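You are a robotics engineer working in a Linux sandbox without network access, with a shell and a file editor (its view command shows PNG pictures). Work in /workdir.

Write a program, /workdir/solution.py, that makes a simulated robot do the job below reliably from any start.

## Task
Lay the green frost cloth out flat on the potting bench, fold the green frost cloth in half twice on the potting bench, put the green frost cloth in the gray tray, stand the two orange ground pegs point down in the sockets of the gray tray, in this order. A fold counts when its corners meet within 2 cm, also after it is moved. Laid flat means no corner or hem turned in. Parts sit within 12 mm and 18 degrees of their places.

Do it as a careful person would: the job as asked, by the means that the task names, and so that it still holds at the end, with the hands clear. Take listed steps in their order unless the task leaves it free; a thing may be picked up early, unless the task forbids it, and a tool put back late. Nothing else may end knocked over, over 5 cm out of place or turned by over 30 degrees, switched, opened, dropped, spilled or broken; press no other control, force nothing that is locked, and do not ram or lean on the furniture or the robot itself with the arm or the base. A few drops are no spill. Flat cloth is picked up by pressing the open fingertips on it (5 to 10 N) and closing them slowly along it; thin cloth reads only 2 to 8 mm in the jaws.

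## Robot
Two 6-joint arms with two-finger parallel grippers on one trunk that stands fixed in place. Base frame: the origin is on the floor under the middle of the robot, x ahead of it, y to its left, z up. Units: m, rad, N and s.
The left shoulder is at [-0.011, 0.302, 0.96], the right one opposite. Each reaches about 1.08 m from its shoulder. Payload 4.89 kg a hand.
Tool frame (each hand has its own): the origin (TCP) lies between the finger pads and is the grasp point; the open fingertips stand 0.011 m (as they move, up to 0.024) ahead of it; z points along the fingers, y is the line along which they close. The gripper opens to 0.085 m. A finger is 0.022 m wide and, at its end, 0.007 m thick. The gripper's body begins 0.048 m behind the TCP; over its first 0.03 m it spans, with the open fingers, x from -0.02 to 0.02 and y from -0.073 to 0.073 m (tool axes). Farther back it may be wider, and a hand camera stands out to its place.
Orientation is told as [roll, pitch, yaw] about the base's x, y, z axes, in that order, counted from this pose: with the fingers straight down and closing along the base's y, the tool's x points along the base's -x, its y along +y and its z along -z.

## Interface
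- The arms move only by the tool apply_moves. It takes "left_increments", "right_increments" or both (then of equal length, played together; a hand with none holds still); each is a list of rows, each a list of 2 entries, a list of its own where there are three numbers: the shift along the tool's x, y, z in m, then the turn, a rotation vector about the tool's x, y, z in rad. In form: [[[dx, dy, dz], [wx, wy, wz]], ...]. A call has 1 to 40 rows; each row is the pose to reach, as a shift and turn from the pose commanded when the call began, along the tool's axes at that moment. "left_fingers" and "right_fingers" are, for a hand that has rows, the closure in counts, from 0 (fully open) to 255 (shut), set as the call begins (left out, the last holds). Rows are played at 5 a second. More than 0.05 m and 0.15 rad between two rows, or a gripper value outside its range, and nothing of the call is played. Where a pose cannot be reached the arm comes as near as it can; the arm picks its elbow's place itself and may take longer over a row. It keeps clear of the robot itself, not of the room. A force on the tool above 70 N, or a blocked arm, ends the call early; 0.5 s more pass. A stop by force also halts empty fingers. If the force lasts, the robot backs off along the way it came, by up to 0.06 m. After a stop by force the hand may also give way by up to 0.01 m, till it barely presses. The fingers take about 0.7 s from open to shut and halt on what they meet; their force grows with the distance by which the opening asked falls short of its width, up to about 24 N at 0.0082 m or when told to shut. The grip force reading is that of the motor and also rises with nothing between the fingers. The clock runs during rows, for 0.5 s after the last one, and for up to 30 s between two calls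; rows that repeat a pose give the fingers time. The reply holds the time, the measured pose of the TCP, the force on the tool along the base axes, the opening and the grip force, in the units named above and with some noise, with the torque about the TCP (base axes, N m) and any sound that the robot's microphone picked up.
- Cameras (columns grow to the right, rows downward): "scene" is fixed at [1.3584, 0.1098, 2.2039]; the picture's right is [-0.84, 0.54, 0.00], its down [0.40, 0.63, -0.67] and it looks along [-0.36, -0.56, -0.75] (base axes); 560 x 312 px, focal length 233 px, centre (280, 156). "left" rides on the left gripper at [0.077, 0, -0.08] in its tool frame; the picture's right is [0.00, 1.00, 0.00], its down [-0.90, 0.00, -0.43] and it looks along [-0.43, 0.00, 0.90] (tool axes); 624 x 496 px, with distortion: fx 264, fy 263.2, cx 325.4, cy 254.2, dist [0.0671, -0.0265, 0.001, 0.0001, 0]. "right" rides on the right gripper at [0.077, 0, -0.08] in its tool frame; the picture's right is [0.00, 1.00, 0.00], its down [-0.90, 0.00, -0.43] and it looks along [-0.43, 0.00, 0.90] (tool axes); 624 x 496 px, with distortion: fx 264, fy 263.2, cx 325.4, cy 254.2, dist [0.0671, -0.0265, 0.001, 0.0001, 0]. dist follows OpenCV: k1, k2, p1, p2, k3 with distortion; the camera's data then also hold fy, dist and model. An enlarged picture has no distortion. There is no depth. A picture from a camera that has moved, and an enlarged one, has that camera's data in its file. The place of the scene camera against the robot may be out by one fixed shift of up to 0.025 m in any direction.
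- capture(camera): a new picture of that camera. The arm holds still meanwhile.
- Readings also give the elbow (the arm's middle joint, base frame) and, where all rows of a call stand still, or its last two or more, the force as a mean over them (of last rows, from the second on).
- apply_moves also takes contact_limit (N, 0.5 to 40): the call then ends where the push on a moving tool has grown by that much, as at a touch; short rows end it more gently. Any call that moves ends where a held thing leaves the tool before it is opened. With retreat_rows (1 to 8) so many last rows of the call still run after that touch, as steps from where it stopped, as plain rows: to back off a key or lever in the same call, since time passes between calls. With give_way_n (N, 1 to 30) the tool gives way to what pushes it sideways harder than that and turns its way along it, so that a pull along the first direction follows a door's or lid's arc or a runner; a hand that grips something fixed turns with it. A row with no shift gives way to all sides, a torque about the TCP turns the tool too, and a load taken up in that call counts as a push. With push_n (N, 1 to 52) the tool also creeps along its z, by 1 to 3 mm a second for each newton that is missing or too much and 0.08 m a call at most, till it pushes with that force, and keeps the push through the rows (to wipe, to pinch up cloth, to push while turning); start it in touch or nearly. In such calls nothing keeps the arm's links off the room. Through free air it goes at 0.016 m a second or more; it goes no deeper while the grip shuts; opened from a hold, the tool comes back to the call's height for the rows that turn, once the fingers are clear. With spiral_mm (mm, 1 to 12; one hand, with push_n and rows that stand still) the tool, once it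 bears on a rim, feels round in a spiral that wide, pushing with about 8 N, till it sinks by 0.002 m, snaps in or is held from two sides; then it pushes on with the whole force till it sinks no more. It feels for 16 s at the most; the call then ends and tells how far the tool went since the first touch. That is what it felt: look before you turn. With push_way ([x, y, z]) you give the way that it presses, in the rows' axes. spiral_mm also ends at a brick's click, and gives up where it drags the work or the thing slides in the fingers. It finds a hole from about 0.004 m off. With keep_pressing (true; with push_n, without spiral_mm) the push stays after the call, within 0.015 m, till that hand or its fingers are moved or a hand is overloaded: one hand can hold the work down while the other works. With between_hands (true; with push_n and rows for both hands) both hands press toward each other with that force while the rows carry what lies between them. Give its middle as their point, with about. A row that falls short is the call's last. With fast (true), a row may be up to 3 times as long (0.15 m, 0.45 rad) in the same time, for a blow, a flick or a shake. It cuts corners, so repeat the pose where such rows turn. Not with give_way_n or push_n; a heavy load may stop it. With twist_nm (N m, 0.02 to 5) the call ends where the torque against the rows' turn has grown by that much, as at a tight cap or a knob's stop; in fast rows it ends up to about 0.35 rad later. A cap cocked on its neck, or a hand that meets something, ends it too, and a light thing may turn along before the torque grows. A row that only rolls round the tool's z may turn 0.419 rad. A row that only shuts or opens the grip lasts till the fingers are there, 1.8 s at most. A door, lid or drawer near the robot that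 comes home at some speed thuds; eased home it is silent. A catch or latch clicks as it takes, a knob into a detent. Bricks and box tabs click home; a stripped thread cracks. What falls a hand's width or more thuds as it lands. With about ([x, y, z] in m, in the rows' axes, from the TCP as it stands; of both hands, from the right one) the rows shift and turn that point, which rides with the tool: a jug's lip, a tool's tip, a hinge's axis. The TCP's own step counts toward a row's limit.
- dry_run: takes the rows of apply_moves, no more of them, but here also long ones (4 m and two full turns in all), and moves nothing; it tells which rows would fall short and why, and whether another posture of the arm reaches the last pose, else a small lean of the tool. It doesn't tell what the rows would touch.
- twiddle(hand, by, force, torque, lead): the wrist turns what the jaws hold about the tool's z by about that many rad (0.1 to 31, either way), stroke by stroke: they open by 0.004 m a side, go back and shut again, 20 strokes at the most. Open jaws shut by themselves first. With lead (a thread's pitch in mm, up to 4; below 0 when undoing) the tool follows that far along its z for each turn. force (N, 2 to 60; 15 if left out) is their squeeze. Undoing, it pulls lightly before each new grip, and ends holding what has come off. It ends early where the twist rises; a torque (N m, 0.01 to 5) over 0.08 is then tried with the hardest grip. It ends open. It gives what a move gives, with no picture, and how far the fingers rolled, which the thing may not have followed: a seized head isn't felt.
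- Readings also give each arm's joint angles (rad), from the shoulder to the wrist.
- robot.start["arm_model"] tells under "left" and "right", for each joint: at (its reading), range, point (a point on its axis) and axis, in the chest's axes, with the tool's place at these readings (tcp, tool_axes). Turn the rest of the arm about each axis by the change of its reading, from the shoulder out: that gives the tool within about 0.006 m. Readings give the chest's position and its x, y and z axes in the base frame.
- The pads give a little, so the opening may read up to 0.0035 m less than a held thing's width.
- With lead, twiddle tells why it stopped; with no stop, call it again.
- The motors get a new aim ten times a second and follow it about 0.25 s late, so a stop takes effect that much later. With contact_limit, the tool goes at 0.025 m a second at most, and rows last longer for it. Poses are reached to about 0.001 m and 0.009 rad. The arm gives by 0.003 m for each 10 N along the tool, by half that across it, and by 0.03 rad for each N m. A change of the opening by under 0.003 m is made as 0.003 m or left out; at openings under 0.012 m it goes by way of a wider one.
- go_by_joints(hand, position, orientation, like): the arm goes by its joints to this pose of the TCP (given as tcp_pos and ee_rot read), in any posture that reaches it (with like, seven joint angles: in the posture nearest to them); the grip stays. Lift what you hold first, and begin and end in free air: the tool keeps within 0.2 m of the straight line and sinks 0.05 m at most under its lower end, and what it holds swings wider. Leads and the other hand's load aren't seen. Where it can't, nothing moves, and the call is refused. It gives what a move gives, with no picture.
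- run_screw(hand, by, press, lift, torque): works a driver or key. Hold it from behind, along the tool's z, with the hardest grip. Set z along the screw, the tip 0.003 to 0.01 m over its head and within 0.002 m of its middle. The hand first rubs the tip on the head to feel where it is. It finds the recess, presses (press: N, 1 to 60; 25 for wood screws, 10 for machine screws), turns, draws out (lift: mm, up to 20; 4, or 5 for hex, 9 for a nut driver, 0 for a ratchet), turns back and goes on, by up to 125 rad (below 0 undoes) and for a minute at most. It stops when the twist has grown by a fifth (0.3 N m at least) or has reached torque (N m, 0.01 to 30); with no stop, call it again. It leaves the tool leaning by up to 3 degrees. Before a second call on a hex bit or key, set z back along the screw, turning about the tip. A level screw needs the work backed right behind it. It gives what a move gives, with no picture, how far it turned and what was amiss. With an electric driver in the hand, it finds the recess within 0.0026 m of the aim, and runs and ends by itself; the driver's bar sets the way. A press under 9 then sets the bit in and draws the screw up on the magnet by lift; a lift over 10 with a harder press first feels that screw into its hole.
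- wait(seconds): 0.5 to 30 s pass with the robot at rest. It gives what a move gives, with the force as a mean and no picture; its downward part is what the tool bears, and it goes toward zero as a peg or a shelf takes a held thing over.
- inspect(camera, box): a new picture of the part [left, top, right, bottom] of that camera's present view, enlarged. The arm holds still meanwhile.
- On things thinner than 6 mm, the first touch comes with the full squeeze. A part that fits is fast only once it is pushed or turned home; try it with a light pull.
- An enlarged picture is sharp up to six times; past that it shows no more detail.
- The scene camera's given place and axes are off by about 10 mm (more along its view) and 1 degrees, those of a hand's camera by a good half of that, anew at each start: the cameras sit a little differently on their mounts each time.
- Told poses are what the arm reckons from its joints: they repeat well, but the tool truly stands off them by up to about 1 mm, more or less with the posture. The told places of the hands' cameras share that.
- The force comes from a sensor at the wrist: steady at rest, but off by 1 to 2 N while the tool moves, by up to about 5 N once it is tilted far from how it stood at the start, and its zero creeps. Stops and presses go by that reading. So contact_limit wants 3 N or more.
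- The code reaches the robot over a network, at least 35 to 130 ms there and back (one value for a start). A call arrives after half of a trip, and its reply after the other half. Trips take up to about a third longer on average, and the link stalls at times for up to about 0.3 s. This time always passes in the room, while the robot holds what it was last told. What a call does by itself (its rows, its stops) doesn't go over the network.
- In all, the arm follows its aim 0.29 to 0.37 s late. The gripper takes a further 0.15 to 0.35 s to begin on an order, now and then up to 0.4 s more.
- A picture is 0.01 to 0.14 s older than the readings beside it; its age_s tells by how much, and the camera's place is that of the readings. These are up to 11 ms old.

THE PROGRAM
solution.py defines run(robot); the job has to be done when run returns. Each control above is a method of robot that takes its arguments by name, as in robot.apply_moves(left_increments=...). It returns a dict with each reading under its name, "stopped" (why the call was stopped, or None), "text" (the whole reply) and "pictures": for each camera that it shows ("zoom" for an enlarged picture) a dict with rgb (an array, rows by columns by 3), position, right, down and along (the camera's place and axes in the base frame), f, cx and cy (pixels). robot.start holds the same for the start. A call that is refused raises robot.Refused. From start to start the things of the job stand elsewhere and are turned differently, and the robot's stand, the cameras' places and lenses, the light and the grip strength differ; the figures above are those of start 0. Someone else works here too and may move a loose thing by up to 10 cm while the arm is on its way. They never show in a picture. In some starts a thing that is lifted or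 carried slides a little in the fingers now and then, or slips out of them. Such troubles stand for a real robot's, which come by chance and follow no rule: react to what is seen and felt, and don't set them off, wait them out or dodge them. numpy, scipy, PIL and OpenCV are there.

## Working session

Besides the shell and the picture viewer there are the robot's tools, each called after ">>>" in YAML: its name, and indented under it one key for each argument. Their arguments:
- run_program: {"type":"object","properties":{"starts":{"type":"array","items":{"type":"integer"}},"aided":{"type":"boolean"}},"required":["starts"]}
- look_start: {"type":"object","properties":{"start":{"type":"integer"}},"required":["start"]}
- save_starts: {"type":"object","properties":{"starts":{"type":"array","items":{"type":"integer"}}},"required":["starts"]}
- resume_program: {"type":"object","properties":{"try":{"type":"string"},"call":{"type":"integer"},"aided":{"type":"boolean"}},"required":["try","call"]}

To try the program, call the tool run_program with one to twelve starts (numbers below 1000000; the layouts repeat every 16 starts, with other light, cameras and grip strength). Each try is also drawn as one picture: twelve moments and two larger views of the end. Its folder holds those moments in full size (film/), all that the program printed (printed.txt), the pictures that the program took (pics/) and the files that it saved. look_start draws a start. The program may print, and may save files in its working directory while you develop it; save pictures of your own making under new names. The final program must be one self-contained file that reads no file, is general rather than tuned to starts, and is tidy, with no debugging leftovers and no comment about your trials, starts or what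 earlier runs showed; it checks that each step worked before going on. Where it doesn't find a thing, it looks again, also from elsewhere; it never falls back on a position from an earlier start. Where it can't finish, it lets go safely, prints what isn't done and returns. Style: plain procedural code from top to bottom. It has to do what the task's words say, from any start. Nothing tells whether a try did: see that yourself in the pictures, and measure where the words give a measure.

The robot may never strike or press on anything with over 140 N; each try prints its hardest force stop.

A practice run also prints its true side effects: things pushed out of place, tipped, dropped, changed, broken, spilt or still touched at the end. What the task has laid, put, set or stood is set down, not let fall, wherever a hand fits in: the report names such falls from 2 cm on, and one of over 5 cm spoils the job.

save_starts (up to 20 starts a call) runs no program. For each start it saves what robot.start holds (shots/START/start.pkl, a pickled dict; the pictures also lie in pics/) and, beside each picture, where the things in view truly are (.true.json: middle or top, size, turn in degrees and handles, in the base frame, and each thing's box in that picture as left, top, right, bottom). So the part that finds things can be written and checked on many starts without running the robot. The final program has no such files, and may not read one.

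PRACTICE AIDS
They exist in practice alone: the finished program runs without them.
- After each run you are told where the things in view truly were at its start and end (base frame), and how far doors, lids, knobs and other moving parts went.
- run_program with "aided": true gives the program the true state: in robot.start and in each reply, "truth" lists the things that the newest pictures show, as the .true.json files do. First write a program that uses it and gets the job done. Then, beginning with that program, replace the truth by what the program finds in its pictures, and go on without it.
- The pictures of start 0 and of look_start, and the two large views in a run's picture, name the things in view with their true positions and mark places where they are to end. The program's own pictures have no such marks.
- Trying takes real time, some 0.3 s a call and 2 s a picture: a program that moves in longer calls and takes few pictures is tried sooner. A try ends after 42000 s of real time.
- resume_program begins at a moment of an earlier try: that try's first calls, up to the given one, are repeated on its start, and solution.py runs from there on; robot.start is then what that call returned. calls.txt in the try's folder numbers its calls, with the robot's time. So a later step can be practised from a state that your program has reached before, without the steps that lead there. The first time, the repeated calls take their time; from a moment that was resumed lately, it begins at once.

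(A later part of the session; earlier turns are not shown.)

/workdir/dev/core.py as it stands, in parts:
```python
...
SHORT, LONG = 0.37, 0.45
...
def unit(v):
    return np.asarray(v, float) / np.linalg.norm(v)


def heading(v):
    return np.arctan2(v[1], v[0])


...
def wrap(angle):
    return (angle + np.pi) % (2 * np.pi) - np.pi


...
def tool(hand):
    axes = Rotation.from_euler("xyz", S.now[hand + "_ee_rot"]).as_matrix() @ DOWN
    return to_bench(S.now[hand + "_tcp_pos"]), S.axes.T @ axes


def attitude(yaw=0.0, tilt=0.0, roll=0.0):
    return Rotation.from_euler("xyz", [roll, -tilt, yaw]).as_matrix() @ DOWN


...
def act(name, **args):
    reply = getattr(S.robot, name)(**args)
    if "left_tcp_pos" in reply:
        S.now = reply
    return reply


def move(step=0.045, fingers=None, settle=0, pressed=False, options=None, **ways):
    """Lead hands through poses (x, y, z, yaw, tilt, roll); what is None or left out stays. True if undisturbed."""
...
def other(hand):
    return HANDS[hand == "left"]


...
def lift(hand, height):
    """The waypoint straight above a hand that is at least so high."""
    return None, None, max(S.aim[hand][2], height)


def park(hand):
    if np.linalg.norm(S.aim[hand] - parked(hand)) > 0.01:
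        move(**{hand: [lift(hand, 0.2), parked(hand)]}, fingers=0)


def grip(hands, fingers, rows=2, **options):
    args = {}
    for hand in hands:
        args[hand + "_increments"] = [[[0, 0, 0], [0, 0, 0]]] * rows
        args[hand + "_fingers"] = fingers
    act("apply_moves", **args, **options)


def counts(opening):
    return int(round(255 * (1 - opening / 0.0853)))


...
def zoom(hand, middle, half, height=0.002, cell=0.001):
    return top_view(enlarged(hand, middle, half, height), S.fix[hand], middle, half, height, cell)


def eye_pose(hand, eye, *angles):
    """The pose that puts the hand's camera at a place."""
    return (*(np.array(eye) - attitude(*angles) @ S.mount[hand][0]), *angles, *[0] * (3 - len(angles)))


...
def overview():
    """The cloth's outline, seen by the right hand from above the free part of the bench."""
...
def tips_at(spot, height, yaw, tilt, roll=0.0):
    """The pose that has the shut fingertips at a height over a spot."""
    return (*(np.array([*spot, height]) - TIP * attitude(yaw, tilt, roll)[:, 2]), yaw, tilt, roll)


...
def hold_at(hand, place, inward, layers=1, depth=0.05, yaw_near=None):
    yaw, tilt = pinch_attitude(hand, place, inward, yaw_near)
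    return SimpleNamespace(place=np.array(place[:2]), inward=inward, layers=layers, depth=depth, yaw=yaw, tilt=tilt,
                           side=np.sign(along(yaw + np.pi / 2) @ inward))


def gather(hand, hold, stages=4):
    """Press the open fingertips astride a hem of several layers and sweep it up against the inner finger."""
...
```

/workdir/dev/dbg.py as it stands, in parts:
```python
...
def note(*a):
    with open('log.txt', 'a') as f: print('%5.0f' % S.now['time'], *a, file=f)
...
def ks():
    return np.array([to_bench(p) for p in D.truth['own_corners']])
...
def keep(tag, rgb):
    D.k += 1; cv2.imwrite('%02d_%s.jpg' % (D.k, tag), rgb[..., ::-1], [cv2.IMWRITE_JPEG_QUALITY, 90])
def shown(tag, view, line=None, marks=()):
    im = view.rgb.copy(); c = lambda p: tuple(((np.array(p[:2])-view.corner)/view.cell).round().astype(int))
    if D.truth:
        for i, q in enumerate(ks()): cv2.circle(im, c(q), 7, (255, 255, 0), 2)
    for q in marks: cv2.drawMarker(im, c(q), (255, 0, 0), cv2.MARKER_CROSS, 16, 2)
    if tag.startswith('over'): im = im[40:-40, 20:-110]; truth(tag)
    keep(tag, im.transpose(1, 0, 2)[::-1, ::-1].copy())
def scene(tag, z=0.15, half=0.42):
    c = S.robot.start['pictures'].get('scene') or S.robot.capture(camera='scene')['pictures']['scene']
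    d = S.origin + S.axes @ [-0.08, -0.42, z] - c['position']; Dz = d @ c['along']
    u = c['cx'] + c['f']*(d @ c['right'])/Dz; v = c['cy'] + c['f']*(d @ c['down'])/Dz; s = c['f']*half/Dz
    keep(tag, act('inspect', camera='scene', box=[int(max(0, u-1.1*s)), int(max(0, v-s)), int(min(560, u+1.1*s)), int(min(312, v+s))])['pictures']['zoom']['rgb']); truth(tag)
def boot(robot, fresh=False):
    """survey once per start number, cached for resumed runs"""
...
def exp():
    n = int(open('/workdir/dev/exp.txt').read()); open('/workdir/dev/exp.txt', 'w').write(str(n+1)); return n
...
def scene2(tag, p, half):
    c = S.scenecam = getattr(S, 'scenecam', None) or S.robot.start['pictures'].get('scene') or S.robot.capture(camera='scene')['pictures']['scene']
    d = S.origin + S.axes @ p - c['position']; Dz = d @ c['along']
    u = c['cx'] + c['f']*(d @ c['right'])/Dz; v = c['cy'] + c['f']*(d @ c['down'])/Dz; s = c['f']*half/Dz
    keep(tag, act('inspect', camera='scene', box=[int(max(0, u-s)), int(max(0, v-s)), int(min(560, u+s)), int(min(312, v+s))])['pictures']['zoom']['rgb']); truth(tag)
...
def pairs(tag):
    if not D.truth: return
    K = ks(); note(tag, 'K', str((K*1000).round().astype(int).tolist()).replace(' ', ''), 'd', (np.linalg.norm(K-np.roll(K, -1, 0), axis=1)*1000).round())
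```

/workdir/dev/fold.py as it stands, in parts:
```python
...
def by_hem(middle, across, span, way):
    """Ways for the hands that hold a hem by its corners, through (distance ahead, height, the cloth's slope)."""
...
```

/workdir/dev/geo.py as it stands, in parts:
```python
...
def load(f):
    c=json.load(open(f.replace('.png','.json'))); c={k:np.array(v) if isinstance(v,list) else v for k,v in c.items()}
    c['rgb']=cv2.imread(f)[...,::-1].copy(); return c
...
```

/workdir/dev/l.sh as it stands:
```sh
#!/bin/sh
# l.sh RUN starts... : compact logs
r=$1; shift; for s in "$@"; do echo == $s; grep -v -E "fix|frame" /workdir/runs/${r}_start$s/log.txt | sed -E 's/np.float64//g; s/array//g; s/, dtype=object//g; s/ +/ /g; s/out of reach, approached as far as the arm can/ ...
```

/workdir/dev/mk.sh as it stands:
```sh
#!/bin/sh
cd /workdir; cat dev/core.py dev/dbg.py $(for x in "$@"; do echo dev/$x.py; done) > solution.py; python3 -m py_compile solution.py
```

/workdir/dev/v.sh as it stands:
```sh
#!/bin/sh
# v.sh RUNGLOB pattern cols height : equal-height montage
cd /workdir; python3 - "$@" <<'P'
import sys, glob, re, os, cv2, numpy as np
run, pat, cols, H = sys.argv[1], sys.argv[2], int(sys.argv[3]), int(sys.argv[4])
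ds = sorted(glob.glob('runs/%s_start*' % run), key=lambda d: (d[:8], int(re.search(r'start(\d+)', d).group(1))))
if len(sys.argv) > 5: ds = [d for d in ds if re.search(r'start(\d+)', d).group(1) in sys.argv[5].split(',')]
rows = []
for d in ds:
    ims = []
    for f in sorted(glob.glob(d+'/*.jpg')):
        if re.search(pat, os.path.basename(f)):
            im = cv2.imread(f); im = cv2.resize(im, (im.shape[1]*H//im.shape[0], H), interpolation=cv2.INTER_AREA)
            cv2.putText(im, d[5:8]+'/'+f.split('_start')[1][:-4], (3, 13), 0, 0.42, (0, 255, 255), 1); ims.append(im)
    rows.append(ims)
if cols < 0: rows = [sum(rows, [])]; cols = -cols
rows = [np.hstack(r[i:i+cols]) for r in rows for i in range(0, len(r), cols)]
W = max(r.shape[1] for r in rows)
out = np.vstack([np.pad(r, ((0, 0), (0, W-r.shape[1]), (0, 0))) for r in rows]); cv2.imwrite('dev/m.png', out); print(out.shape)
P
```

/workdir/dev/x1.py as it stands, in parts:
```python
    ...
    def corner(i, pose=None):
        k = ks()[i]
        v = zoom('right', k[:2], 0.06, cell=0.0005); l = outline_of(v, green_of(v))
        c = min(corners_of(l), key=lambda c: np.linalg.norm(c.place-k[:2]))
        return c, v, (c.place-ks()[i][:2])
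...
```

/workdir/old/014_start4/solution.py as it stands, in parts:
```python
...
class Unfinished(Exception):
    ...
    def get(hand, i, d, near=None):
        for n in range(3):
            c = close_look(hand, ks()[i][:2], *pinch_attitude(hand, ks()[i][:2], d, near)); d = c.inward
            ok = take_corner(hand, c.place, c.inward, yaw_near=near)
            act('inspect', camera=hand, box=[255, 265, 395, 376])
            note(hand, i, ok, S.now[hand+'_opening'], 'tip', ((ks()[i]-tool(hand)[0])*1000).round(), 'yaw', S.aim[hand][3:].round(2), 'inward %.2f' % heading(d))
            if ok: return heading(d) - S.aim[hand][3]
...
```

View /workdir/dev/m.png

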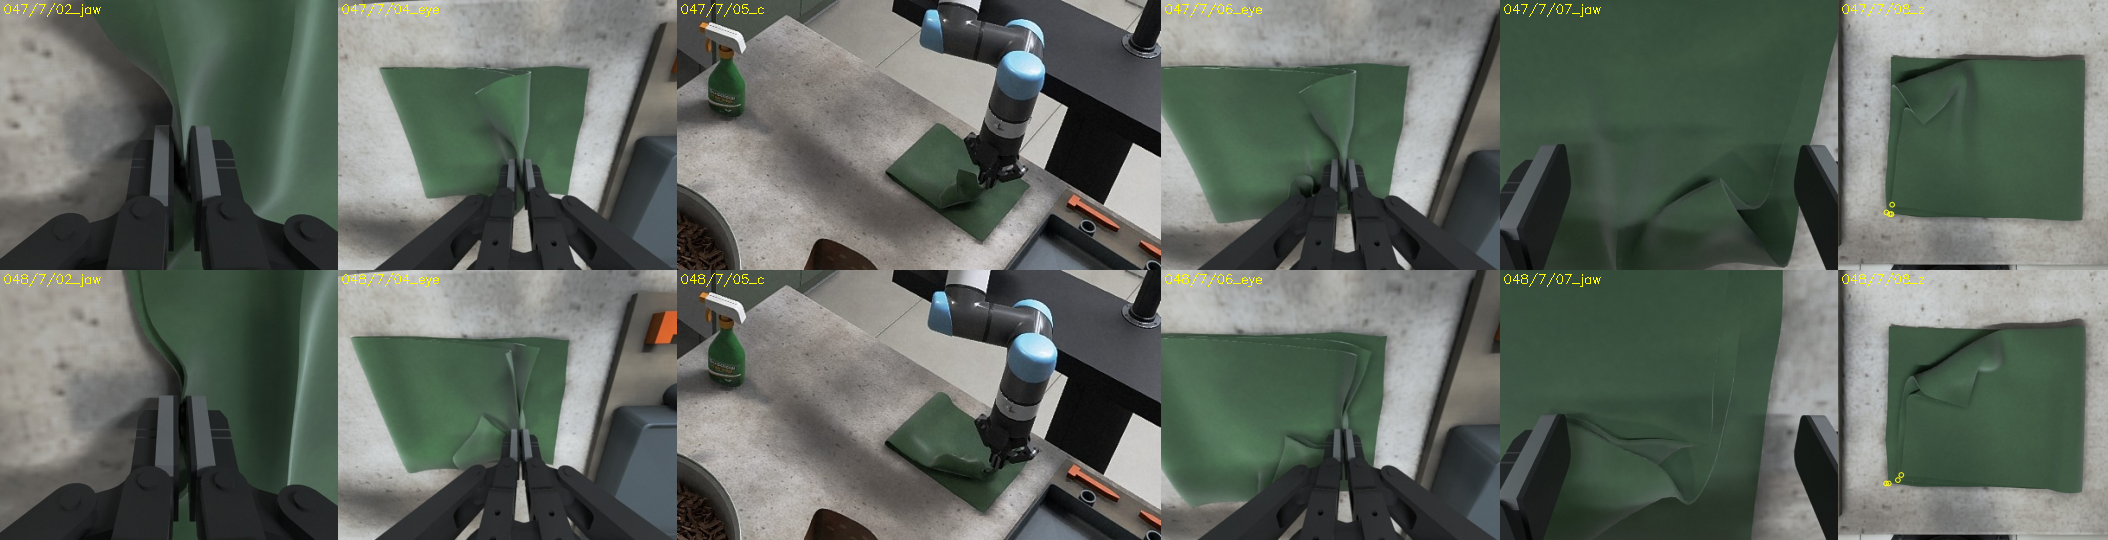

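```bash
cd /workdir
cat > dev/x18.py <<'E'
def box_of(line):
    return [line[np.argmax(line @ way)] for way in ([-1, 1], [1, 1], [1, -1], [-1, -1])]
def look(hand, p, half=0.06, tag='z', yaw=0.0, off=(0, 0), h=0.17, z=0.002):
    move(**{hand: [lift(hand, 0.1), eye_pose(hand, (p[0]+off[0], p[1]+off[1], h), yaw, -0.2)]}, fingers=0, settle=1)
    v = zoom(hand, p[:2], half, z, cell=0.0006); shown(tag, v); return v
def jaws(hand):
    keep('jaw', act('inspect', camera=hand, box=[215, 200, 435, 400])['pictures']['zoom']['rgb'])
def spread(tag):
    K = ks(); note(tag, 'K', str((K*1000).round().astype(int).tolist()).replace(' ', ''), 'max3 %.0f max2 %.0f' % (cdist(K, K).max()*1000, cdist(K[:, :2], K[:, :2]).max()*1000))
def second(s, depth, short, up):
    park('left'); nl, fl, fr, nr = box_of(overview()); pairs('F1')
    p, q = nr + s*(fr - nr), nl + s*(fl - nl); d = unit(q - p); L = np.linalg.norm(q - p)
    H = hold_at('right', p, unit([-(fr-nr)[1], (fr-nr)[0]]), 2, depth, yaw_near=0.0)
    note('grip', gather('right', H)); yaw = heading(d) - np.pi/2
    way = [(0.05, 0.045), (0.1, 0.11), (0.17, 0.16), (0.26, 0.17), (0.33, 0.13), (L - short - 0.02, 0.07), (L - short, up)]
    move(right=[tips_at(p + a*d, z, yaw, 0) for a, z in way], step=0.025, settle=1); scene('c', 0.05, 0.27)
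    grip(['right'], counts(0.08), rows=3)
    look('right', (nl+fl)/2 + [0, -0.1], 0.16, h=0.35); spread('F2')
def transfer(hand, depth):
    nl, fl, fr, nr = box_of(overview()); park(other(hand))
    inward = unit(fr - nl); size = np.linalg.norm(fr - nl)
    H = hold_at(hand, nl, inward, 4, depth, yaw_near=-1.5)
    note('grip', gather(hand, H), H.yaw, size); jaws(hand)
    way = unit([0.23, 0.185]); yaw = H.yaw + wrap(heading(way) - heading(inward)); far = size/2*way; drop = size - 0.035 + 0.017
    move(**{hand: [tips_at(nl + a*inward, z, H.yaw, 0) for a, z in ((0.06, 0.06), (0.15, 0.2), (0.18, 0.35))] + [tips_at(far + 0.015*way, 0.35, yaw, 0)]}, step=0.035, settle=4)
    scene2('hang', [0, 0, 0.15], 0.3); spread('hang')
    move(**{hand: [tips_at(far - a*way, z, yaw, 0) for a, z in ((-0.015, drop + 0.01), (0.03, drop - 0.01), (0.09, drop - 0.045), (0.18, drop - 0.13), (size - 0.05, 0.08), (size - 0.04, 0.035))]}, step=0.02, settle=1)
    scene2('laid', [0, 0, 0.05], 0.25); spread('laid')
    grip([hand], counts(0.05), rows=3)
    look(hand, (0, 0), 0.17, h=0.37, z=0.02); spread('end')
def run(robot):
    boot(robot); e = exp(); note('exp', e)
    if e == 0: transfer('left', 0.06)
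    else: second(0.6, 0.05, 0.06, 0.03); transfer('left', 0.045)
E
echo 0 > dev/exp.txt; dev/mk.sh fold x18; tail -1 runs/047_start7/calls.txt
```

```text
168 278.5 s inspect
```

>>> resume_program:
  try: "047_start7"
  call: 168
  aided: true

```text
start 7: the program ran to its end; ended at 316 s after 19 calls; force stops 0; side effects: none; picture: runs/049_start7/film.png
truly, at the start (base frame, m): green frost cloth middle [0.577, -0.203, 0.823], its own corners [[0.554, -0.091, 0.801], [0.471, -0.19, 0.806], [0.66, -0.313, 0.801], [0.695, -0.164, 0.801]], 23% lying open; gray tray top [0.714, 0.2, 0.817], turned -90.0 degrees; orange ground peg middle [0.487, 0.268, 0.82], turned 180.0 degrees; orange ground peg middle [0.487, 0.132, 0.82], turned 0.0 degrees; frost kit board middle [0.662, 0.2, 0.806], turned -90.0 degrees; gray tray middle [0.701, 0.2, 0.838], turned -90.0 degrees; small spray bottle middle [0.77, -0.585, 0.912], turned 110.0 degrees
truly, at the end (base frame, m): green frost cloth middle [0.682, 0.184, 0.823], its own corners [[0.593, 0.092, 0.821], [0.592, 0.102, 0.818], [0.599, 0.097, 0.851], [0.586, 0.097, 0.82]], 25% lying open; gray tray top [0.714, 0.2, 0.817], turned -90.0 degrees; orange ground peg middle [0.487, 0.268, 0.82], turned 180.0 degrees; orange ground peg middle [0.487, 0.132, 0.82], turned 0.0 degrees; gray tray middle [0.701, 0.2, 0.838], turned -90.0 degrees; frost kit board middle [0.662, 0.2, 0.806], turned -90.0 degrees; mycorrhizae pouch middle [0.959, 0.278, 0.854], turned -121.0 degrees; ball of twine middle [0.827, 0.441, 0.835], turned -105.0 degrees; small spray bottle trigger middle [0.78, -0.614, 0.98], turned to -0.0 degrees (shut 0.0, open 20.0); potting scoop middle [0.705, 0.497, 0.821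], turned -79.0 degrees; small spray bottle middle [0.77, -0.585, 0.912], turned 110.0 degrees; worm castings sack middle [1.143, 0.129, 0.905], turned -125.0 degrees; sack top middle [1.204, 0.105, 1.132]
truly, parts that move: small spray bottle trigger turns from 0 (shut) to 20 (open) degrees: -0 at the start, -0 to -0 on the way, -0 at the end
```

>>> resume_program:
  try: "044_start7"
  call: 145
  aided: true

```text
start 7: the program ran to its end; ended at 315 s after 35 calls; force stops 0; side effects: none; picture: runs/050_start7/film.png
truly, at the start (base frame, m): green frost cloth middle [0.577, -0.203, 0.823], its own corners [[0.554, -0.091, 0.801], [0.471, -0.19, 0.806], [0.66, -0.313, 0.801], [0.695, -0.164, 0.801]], 23% lying open; gray tray top [0.714, 0.2, 0.817], turned -90.0 degrees; orange ground peg middle [0.487, 0.268, 0.82], turned 180.0 degrees; orange ground peg middle [0.487, 0.132, 0.82], turned 0.0 degrees; frost kit board middle [0.662, 0.2, 0.806], turned -90.0 degrees; gray tray middle [0.701, 0.2, 0.838], turned -90.0 degrees; small spray bottle middle [0.77, -0.585, 0.912], turned 110.0 degrees
truly, at the end (base frame, m): green frost cloth middle [0.694, 0.193, 0.821], its own corners [[0.593, 0.1, 0.823], [0.6, 0.1, 0.818], [0.594, 0.108, 0.83], [0.586, 0.108, 0.822]], 26% lying open; gray tray top [0.714, 0.2, 0.817], turned -90.0 degrees; orange ground peg middle [0.487, 0.268, 0.82], turned 180.0 degrees; orange ground peg middle [0.487, 0.132, 0.82], turned 0.0 degrees; gray tray middle [0.701, 0.2, 0.838], turned -90.0 degrees; frost kit board middle [0.662, 0.2, 0.806], turned -90.0 degrees; mycorrhizae pouch middle [0.959, 0.278, 0.854], turned -121.0 degrees; ball of twine middle [0.827, 0.441, 0.835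], turned -105.0 degrees; small spray bottle trigger middle [0.78, -0.614, 0.98], turned to -0.0 degrees (shut 0.0, open 20.0); potting scoop middle [0.705, 0.497, 0.821], turned -79.0 degrees; small spray bottle middle [0.77, -0.585, 0.912], turned 110.0 degrees; worm castings sack middle [1.143, 0.129, 0.905], turned -125.0 degrees; sack top middle [1.204, 0.105, 1.132]
truly, parts that move: small spray bottle trigger turns from 0 (shut) to 20 (open) degrees: -0 at the start, -0 to -0 on the way, -0 at the end
```

```bash
cd /workdir; X="^ *[0-9]+ F \[" dev/l.sh 049 7; X="^ *[0-9]+ F \[" dev/l.sh 050 7; dev/v.sh '0[45][90]' 'jaw|_c|hang|laid|_z' 6 270 | tail -1; ls -d runs/0[45][90]*
```

```text
== 7
 278 exp 0
 281 over open 0.27 [[-218,-194,3],[-218,-192,1],[-207,-195,12],[-216,-188,1]]
 293 STOP stopped in row 3 (left hand): the held thing left the tool; the commanded pose is now the measured one
 298 grip 0.0064 -2.4796751110869053 0.2904072380230193
 305 hang open 0.09 [[128,93,353],[124,98,349],[127,98,394],[123,98,351]]
 305 hang K [[128,93,353],[124,98,349],[127,98,394],[123,98,351]] max3 45 max2 7
 311 laid open 0.23 [[-78,-75,37],[-82,-69,34],[-77,-70,78],[-82,-69,36]]
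 311 laid K [[-78,-75,37],[-82,-69,34],[-77,-70,78],[-82,-69,36]] max3 44 max2 7
 316 end K [[-118,-108,21],[-119,-98,18],[-112,-103,51],[-125,-103,20]] max3 34 max2 13
== 7
 247 exp 1
 255 over open 0.51 [[-216,-190,4],[-217,-187,1],[-221,-645,1],[-226,-640,11]]
 255 F1 K [[-216,-190,4],[-217,-187,1],[-221,-645,1],[-226,-640,11]] d [ 4. 458. 12. 450.]
 268 grip 0.0064
 274 c open 0.26 [[-217,-190,4],[-217,-187,1],[-182,-294,6],[-195,-293,19]]
 278 F2 K [[-217,-190,3],[-217,-187,1],[-203,-188,10],[-208,-183,2]] max3 17 max2 14
 280 over open 0.27 [[-217,-190,3],[-217,-187,1],[-203,-188,10],[-208,-183,2]]
 297 grip 0.0048 -2.468275975010214 0.28858250327069795
 304 hang open 0.09 [[123,101,351],[121,100,347],[121,105,380],[117,106,350]]
 304 hang K [[123,101,351],[121,100,347],[121,105,380],[117,106,350]] max3 33 max2 8
 310 laid open 0.24 [[-82,-66,38],[-84,-67,34],[-83,-62,67],[-88,-61,37]]
 310 laid K [[-82,-66,38],[-84,-67,34],[-83,-62,67],[-88,-61,37]] max3 33 max2 8
 315 end K [[-118,-100,23],[-111,-100,18],[-117,-92,30],[-125,-92,22]] max3 17 max2 16
(810, 2330, 3)
runs/040_start7
runs/049_start7
runs/050_start7
```

```bash
cd /workdir; dev/v.sh '0[45][90]' 'jaw|_c|hang|laid|_z' 6 270 >/dev/null; python3 - <<'P'
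import cv2
im=cv2.imread('/workdir/dev/m.png'); cv2.imwrite('/workdir/dev/m.png', im[270:])
P
```

```text
(no output)
```

View /workdir/dev/m.png

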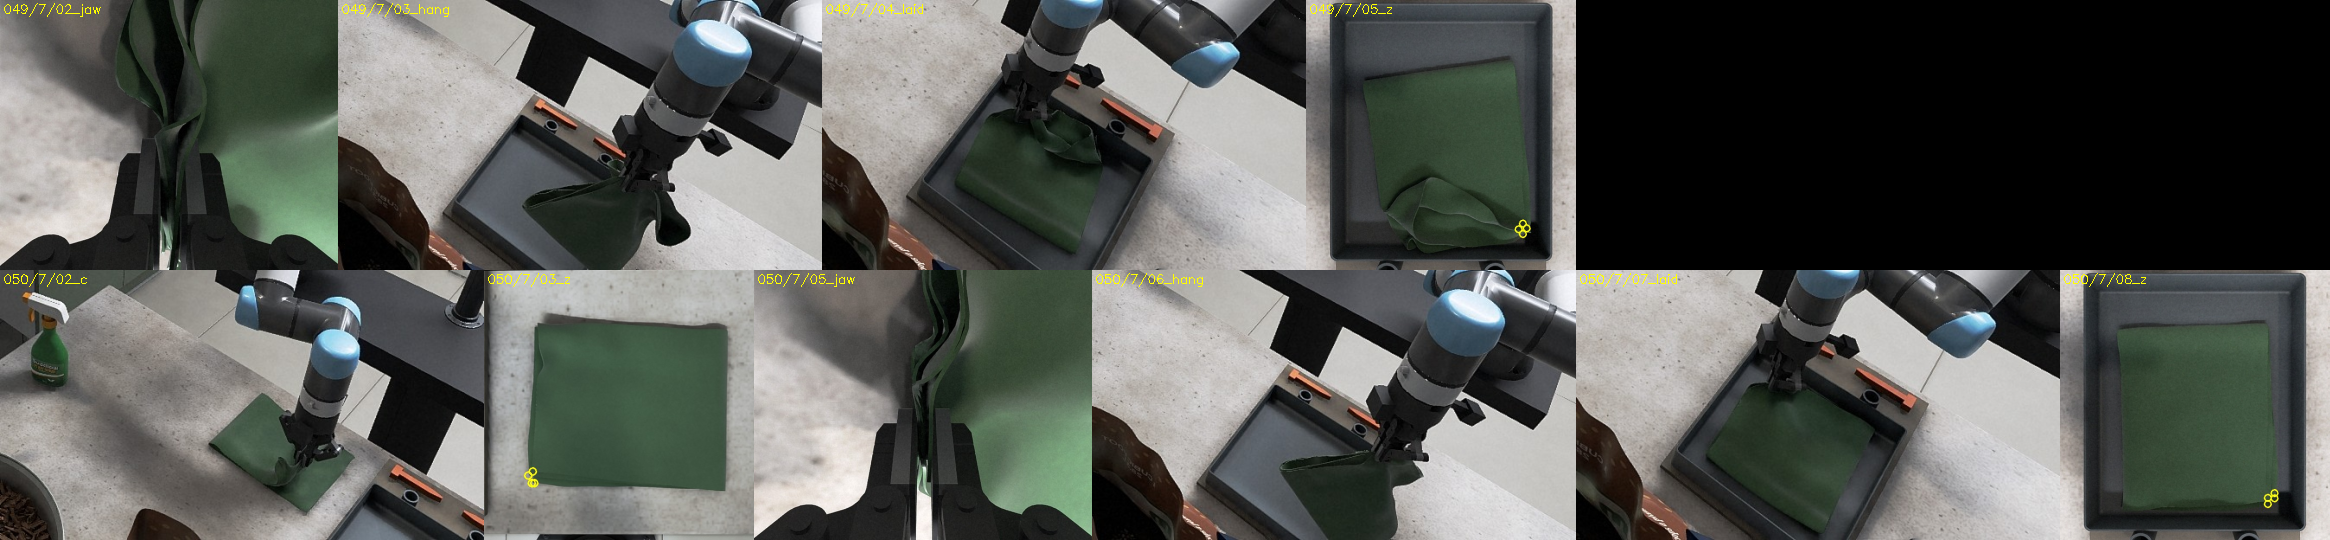

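```bash
cd /workdir
ls runs | tr '\n' ' '; dev/v.sh 034 'over' 9 190
```

```text
006_start10 006_start11 006_start12 006_start15 006_start2 006_start4 006_start7 006_start8 007_start7 010_start0 010_start1 010_start10 010_start11 010_start12 010_start13 010_start14 010_start2 010_start3 010_start5 010_start6 010_start9 015_start7 016_start7 017_start7 018_start7 019_start7 020_start7 021_start7 022_start7 023_start7 024_start7 025_start7 026_start7 027_start7 028_start7 029_start7 030_start7 031_start7 032_start1 032_start11 032_start2 032_start3 032_start5 032_start8 033_start7 034_start0 034_start1 034_start11 034_start14 034_start2 034_start5 034_start8 034_start9 035_start0 035_start1 035_start10 035_start11 035_start5 035_start9 036_start1 036_start11 036_start15 036_start9 037_start7 038_start7 039_start7 040_start7 041_start7 042_start7 043_start7 044_start7 045_start7 046_start7 047_start7 048_start7 049_start7 050_start7 (1900, 1854, 3)
```

View /workdir/dev/m.png

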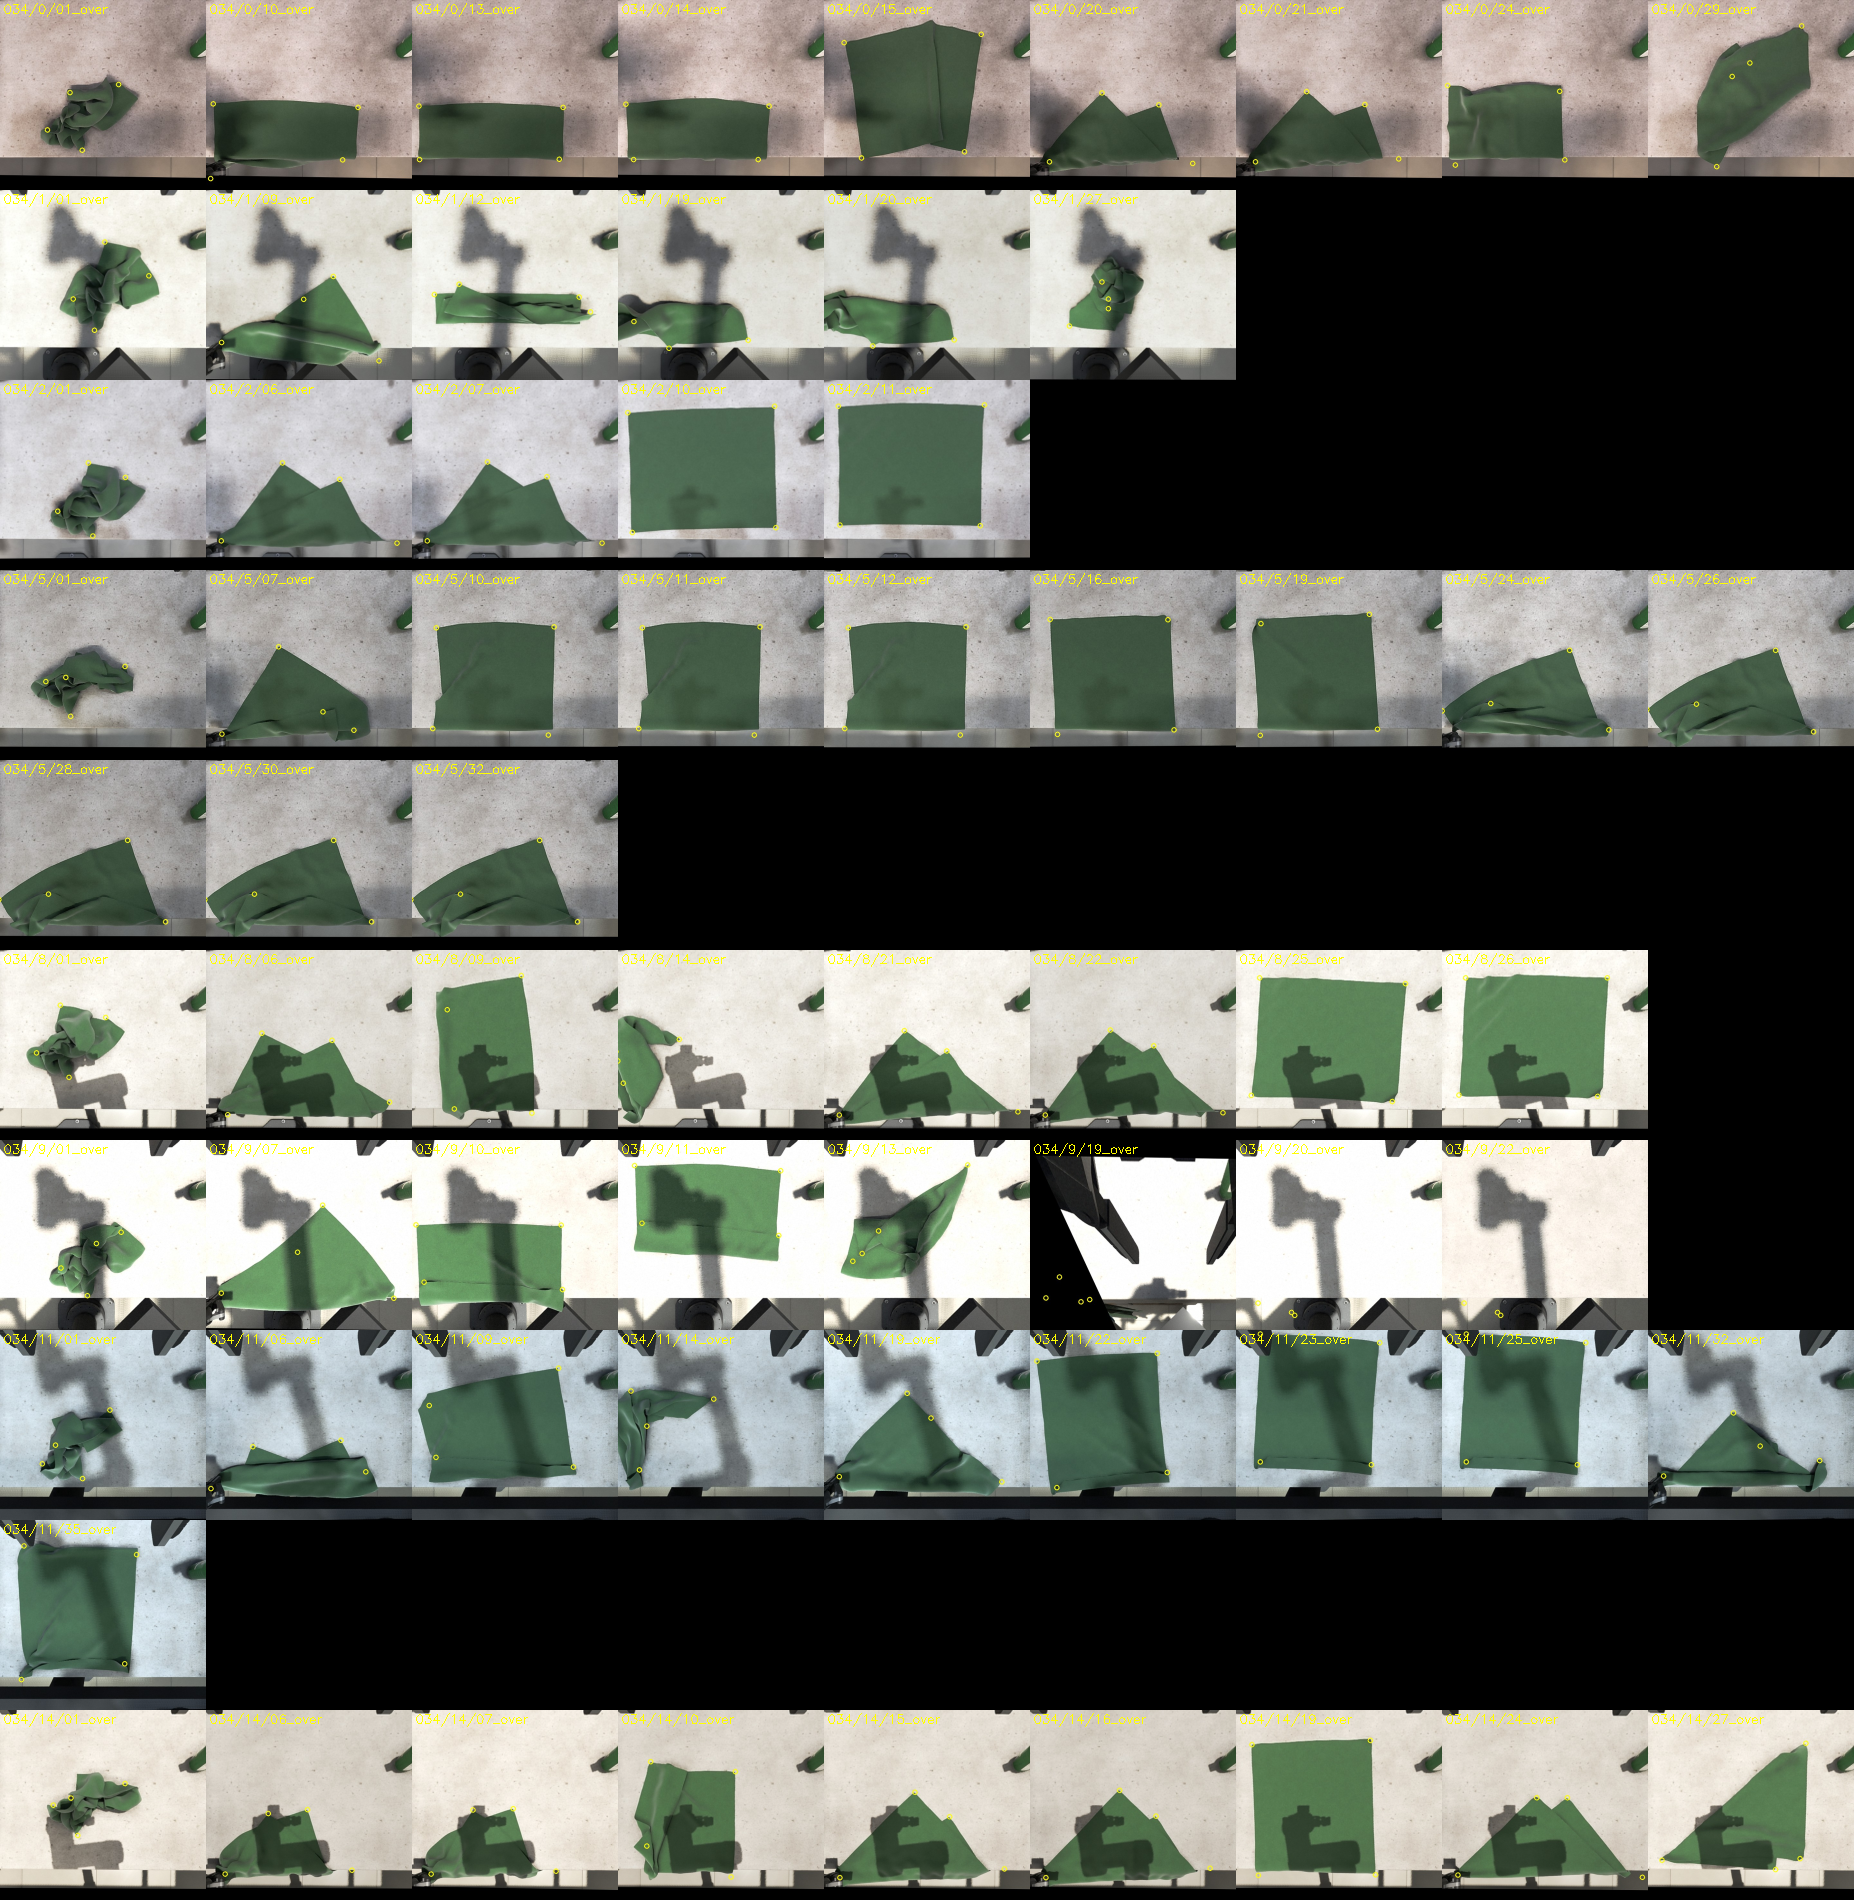

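```bash
cd /workdir
python3 - <<'P'
import json,glob,re
for n in range(16):
    f=sorted(glob.glob('shots/%d/pics/*scene*.true.json'%n))
    if not f: print(n,'none'); continue
    d=json.load(open(f[0])); d=d if isinstance(d,list) else d.get('things',d)
    t=[x for x in d if x['name']=='gray tray' and 'top' in x][:1] or [x for x in d if x['name']=='gray tray']
    c=[x for x in d if 'cloth' in x['name']]
    print(n,{k:v for k,v in t[0].items() if k in('top','middle','turn','turned','turned_deg','turn_deg')}, c and {k:v for k,v in c[0].items() if 'size' in k})
P
cat > dev/x19.py <<'E'
def run(robot):
    boot(robot); park('left')
    move(right=[(-0.1, -0.6, 0.4, 0.0)])
    place, axes = tool('right')
    first = True
    for name, ang in (('up0', (0, 0, 0)), ('roll', (0, 0, 0.78)), ('hem', (-1.57, -0.785, 0)), ('hem2', (-1.9, -0.7, 0)), ('back', (0, -0.5, 0)), ('backroll', (0, -0.5, 0.5)), ('hemback', (-1.57, -0.785, -0.5))):
        for y in (-0.56, -0.63, -0.75):
            if y != -0.63 and 'hem' in name: continue
            out = []
            for z in (0.39, 0.25, 0.14, 0.05):
                xs = np.arange(-0.2, -0.385, -0.015)
                rows = [[(axes.T @ (np.array(tips_at((x, y), z, *ang)[:3]) - place)).tolist(), Rotation.from_matrix(axes.T @ attitude(*ang)).as_rotvec().tolist()] for x in xs]
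                t = robot.dry_run(right_increments=rows)['text']
                if first and 'short' in t: note(t[:700]); first = False
                m = re.findall(r'row (\d+)', t) if 'short' in t else []
                out.append(round(float(xs[max(0, min(int(k) for k in m) - 2)]), 3) if m else -0.38)
            note(name, y, out, attitude(*ang)[:, 2].round(1))
E
dev/mk.sh fold x19
```

```text
0 {'top': [0.864, -0.05, 0.817]} {}
1 {'top': [0.752, -0.399, 0.817]} {}
2 {'top': [0.764, 0.25, 0.817]} {}
3 {'top': [0.814, 0.2, 0.817]} {}
4 {'top': [0.714, 0.2, 0.817]} {}
5 {'top': [0.914, 0.2, 0.817]} {}
6 {'top': [0.764, 0.25, 0.817]} {}
7 {'top': [0.714, 0.2, 0.817]} {}
8 {'top': [0.714, 0.3, 0.817]} {}
9 {'top': [0.823, -0.328, 0.817]} {}
10 {'top': [0.714, 0.35, 0.817]} {}
11 {'top': [0.514, 0.3, 0.817]} {}
12 {'top': [0.714, 0.3, 0.817]} {}
13 {'top': [0.814, 0.15, 0.817]} {}
14 {'top': [0.864, 0.25, 0.817]} {}
15 {'top': [0.664, 0.25, 0.817]} {}
```

>>> run_program:
  starts: [1,9,11]
  aided: true

```text
start 1: the program ran to its end; ended at 10 s after 62 calls; force stops 0; side effects: none; picture: runs/051_start1/film.png
truly, at the start (base frame, m): green frost cloth middle [0.34, -0.665, 0.82], its own corners [[0.395, -0.575, 0.801], [0.279, -0.554, 0.814], [0.28, -0.793, 0.806], [0.451, -0.769, 0.801]], 28% lying open; potting bench top [1.04, -0.459, 0.8], turned -135.0 degrees; gray tray top [0.752, -0.399, 0.817], turned -135.0 degrees; orange ground peg middle [0.64, -0.19, 0.82], turned 135.0 degrees; orange ground peg middle [0.544, -0.286, 0.82], turned -45.0 degrees
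truly, at the end (base frame, m): green frost cloth middle [0.34, -0.665, 0.82], its own corners [[0.395, -0.575, 0.801], [0.279, -0.554, 0.814], [0.28, -0.793, 0.806], [0.451, -0.769, 0.801]], 28% lying open; gray tray top [0.752, -0.399, 0.817], turned -135.0 degrees; orange ground peg middle [0.64, -0.19, 0.82], turned 135.0 degrees; orange ground peg middle [0.544, -0.286, 0.82], turned -45.0 degrees; small spray bottle trigger middle [0.224, -1.021, 0.98], turned to -0.0 degrees (shut 0.0, open 20.0); small spray bottle middle [0.237, -0.993, 0.912], turned 65.0 degrees
truly, parts that move: small spray bottle trigger turns from 0 (shut) to 20 (open) degrees: -0 at the start, -0 to -0 on the way, -0 at the end

start 9: the program ran to its end; ended at 13 s after 62 calls; force stops 0; side effects: none; picture: runs/051_start9/film.png
truly, at the start (base frame, m): green frost cloth middle [0.403, -0.529, 0.823], its own corners [[0.45, -0.435, 0.801], [0.331, -0.432, 0.813], [0.396, -0.646, 0.805], [0.426, -0.566, 0.842]], 21% lying open; gray tray top [0.823, -0.328, 0.817], turned -135.0 degrees; orange ground peg middle [0.711, -0.119, 0.82], turned 135.0 degrees; orange ground peg middle [0.615, -0.216, 0.82], turned -45.0 degrees; small spray bottle middle [0.308, -0.923, 0.912], turned 65.0 degrees
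truly, at the end (base frame, m): green frost cloth middle [0.403, -0.529, 0.823], its own corners [[0.45, -0.435, 0.801], [0.331, -0.432, 0.813], [0.396, -0.646, 0.805], [0.426, -0.566, 0.842]], 21% lying open; gray tray top [0.823, -0.328, 0.817], turned -135.0 degrees; orange ground peg middle [0.711, -0.119, 0.82], turned 135.0 degrees; orange ground peg middle [0.615, -0.216, 0.82], turned -45.0 degrees; small spray bottle trigger middle [0.295, -0.95, 0.98], turned to -0.0 degrees (shut 0.0, open 20.0); small spray bottle middle [0.308, -0.923, 0.912], turned 65.0 degrees
truly, parts that move: small spray bottle trigger turns from 0 (shut) to 20 (open) degrees: -0 at the start, -0 to -0 on the way, -0 at the end

start 11: the program ran to its end; ended at 11 s after 62 calls; force stops 0; side effects: none; picture: runs/051_start11/film.png
truly, at the start (base frame, m): green frost cloth middle [0.374, -0.087, 0.828], its own corners [[0.309, 0.017, 0.801], [0.263, -0.108, 0.814], [0.476, -0.192, 0.801], [0.367, -0.023, 0.859]], 17% lying open; potting bench top [0.76, 0.46, 0.8], turned -90.0 degrees; gray tray top [0.514, 0.3, 0.817], turned -90.0 degrees; orange ground peg middle [0.287, 0.368, 0.82], turned 180.0 degrees; orange ground peg middle [0.287, 0.232, 0.82], turned 0.0 degrees; pouch top middle [0.819, 0.343, 0.927]; gray tray middle [0.501, 0.3, 0.838], turned -90.0 degrees; small spray bottle middle [0.57, -0.485, 0.912], turned 110.0 degrees; mycorrhizae pouch middle [0.759, 0.378, 0.854], turned -121.0 degrees; frost kit board middle [0.462, 0.3, 0.806], turned -90.0 degrees; ball of twine middle [0.612, 0.514, 0.835], turned -90.0 degrees; potting scoop middle [0.5, 0.57, 0.821], turned -80.0 degrees
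truly, at the end (base frame, m): green frost cloth middle [0.374, -0.087, 0.828], its own corners [[0.309, 0.017, 0.801], [0.263, -0.108, 0.814], [0.476, -0.192, 0.801], [0.367, -0.023, 0.859]], 17% lying open; potting bench top [0.76, 0.46, 0.8], turned -90.0 degrees; gray tray top [0.514, 0.3, 0.817], turned -90.0 degrees; orange ground peg middle [0.287, 0.368, 0.82], turned 180.0 degrees; orange ground peg middle [0.287, 0.232, 0.82], turned 0.0 degrees; small spray bottle trigger middle [0.58, -0.514, 0.98], turned to -0.0 degrees (shut 0.0, open 20.0); potting scoop middle [0.5, 0.57, 0.821], turned -80.0 degrees; small spray bottle middle [0.57, -0.485, 0.912], turned 110.0 degrees; ball of twine middle [0.612, 0.514, 0.835], turned -90.0 degrees
truly, parts that move: small spray bottle trigger turns from 0 (shut) to 20 (open) degrees: -0 at the start, -0 to -0 on the way, -0 at the end
```

```bash
cd /workdir; W=700 dev/l.sh 051 1 9 11
```

```text
== 1
 4 right hand would fall short: row 12,13 (row 12: the arm can't take that pose from this posture; short by 0.011 m and 0.0 rad; no clear posture reaches the last pose from here; it does with the tool turned by [0.0,0.262,0.0] rad about the base axes)
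 4 up0 -0.56 [-0.35,-0.35,-0.29,-0.275] [ 0. 0. -1.]
 4 up0 -0.63 [-0.38,-0.38,-0.32,-0.305] [ 0. 0. -1.]
 4 up0 -0.75 [-0.38,-0.38,-0.38,-0.38] [ 0. 0. -1.]
 4 roll -0.56 [-0.38,-0.38,-0.275,-0.29] [ 0. 0.7 -0.7]
 4 roll -0.63 [-0.38,-0.38,-0.38,-0.38] [ 0. 0.7 -0.7]
 4 roll -0.75 [-0.38,-0.38,-0.38,-0.38] [ 0. 0.7 -0.7]
 4 hem -0.63 [-0.38,-0.38,-0.38,-0.38] [-0. 0.7 -0.7]
 4 hem2 -0.63 [-0.38,-0.38,-0.38,-0.38] [ 0.2 0.6 -0.8]
 4 back -0.56 [-0.38,-0.38,-0.365,-0.365] [-0.5 0. -0.9]
 4 back -0.63 [-0.38,-0.38,-0.38,-0.38] [-0.5 0. -0.9]
 4 back -0.75 [-0.38,-0.38,-0.38,-0.38] [-0.5 0. -0.9]
 4 backroll -0.56 [-0.38,-0.38,-0.335,-0.35] [-0.4 0.5 -0.8]
 4 backroll -0.63 [-0.38,-0.38,-0.38,-0.38] [-0.4 0.5 -0.8]
 4 backroll -0.75 [-0.38,-0.38,-0.38,-0.38] [-0.4 0.5 -0.8]
 4 hemback -0.63 [-0.38,-0.38,-0.38,-0.38] [-0.5 0.6 -0.6]
== 9
 5 right hand would fall short: row 12,13 (row 12: the arm can't take that pose from this posture; short by 0.017 m and 0.0 rad; no clear posture reaches the last pose from here; it does with the tool turned by [-0.192,0.192,0.0] rad about the base axes)
 5 up0 -0.56 [-0.35,-0.35,-0.29,-0.26] [ 0. 0. -1.]
 5 up0 -0.63 [-0.335,-0.335,-0.275,-0.275] [ 0. 0. -1.]
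 5 up0 -0.75 [-0.38,-0.38,-0.335,-0.32] [ 0. 0. -1.]
 5 roll -0.56 [-0.38,-0.29,-0.26,-0.245] [ 0. 0.7 -0.7]
 5 roll -0.63 [-0.38,-0.365,-0.26,-0.26] [ 0. 0.7 -0.7]
 5 roll -0.75 [-0.38,-0.38,-0.38,-0.38] [ 0. 0.7 -0.7]
 5 hem -0.63 [-0.38,-0.35,-0.245,-0.29] [-0. 0.7 -0.7]
 5 hem2 -0.63 [-0.38,-0.29,-0.215,-0.23] [ 0.2 0.6 -0.8]
 5 back -0.56 [-0.38,-0.38,-0.335,-0.35] [-0.5 0. -0.9]
 5 back -0.63 [-0.38,-0.38,-0.35,-0.35] [-0.5 0. -0.9]
 5 back -0.75 [-0.38,-0.38,-0.38,-0.38] [-0.5 0. -0.9]
 5 backroll -0.56 [-0.38,-0.38,-0.305,-0.32] [-0.4 0.5 -0.8]
 5 backroll -0.63 [-0.38,-0.38,-0.32,-0.335] [-0.4 0.5 -0.8]
 5 backroll -0.75 [-0.38,-0.38,-0.38,-0.38] [-0.4 0.5 -0.8]
 5 hemback -0.63 [-0.38,-0.38,-0.35,-0.365] [-0.5 0.6 -0.6]
== 11
 5 right hand would fall short: row 8,9,10,11,12,13 (row 8: the arm would meet the robot's body; short by 0.012 m and 0.0 rad; no clear posture reaches the last pose from here; it does with the tool turned by [-0.262,0.0,0.0] rad about the base axes)
 5 up0 -0.56 [-0.38,-0.38,-0.38,-0.29] [ 0. 0. -1.]
 5 up0 -0.63 [-0.35,-0.35,-0.305,-0.245] [ 0. 0. -1.]
 5 up0 -0.75 [-0.32,-0.26,-0.245,-0.26] [ 0. 0. -1.]
 5 roll -0.56 [-0.32,-0.275,-0.215,-0.2] [ 0. 0.7 -0.7]
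 5 roll -0.63 [-0.365,-0.26,-0.23,-0.2] [ 0. 0.7 -0.7]
 5 roll -0.75 [-0.38,-0.38,-0.245,-0.245] [ 0. 0.7 -0.7]
 5 hem -0.63 [-0.365,-0.245,-0.2,-0.2] [-0. 0.7 -0.7]
 5 hem2 -0.63 [-0.29,-0.23,-0.2,-0.2] [ 0.2 0.6 -0.8]
 5 back -0.56 [-0.38,-0.38,-0.38,-0.365] [-0.5 0. -0.9]
 5 back -0.63 [-0.38,-0.38,-0.335,-0.32] [-0.5 0. -0.9]
 5 back -0.75 [-0.38,-0.38,-0.335,-0.335] [-0.5 0. -0.9]
 5 backroll -0.56 [-0.38,-0.35,-0.29,-0.29] [-0.4 0.5 -0.8]
 5 backroll -0.63 [-0.38,-0.38,-0.29,-0.29] [-0.4 0.5 -0.8]
 5 backroll -0.75 [-0.38,-0.38,-0.305,-0.305] [-0.4 0.5 -0.8]
 5 hemback -0.63 [-0.38,-0.335,-0.26,-0.29] [-0.5 0.6 -0.6]
```

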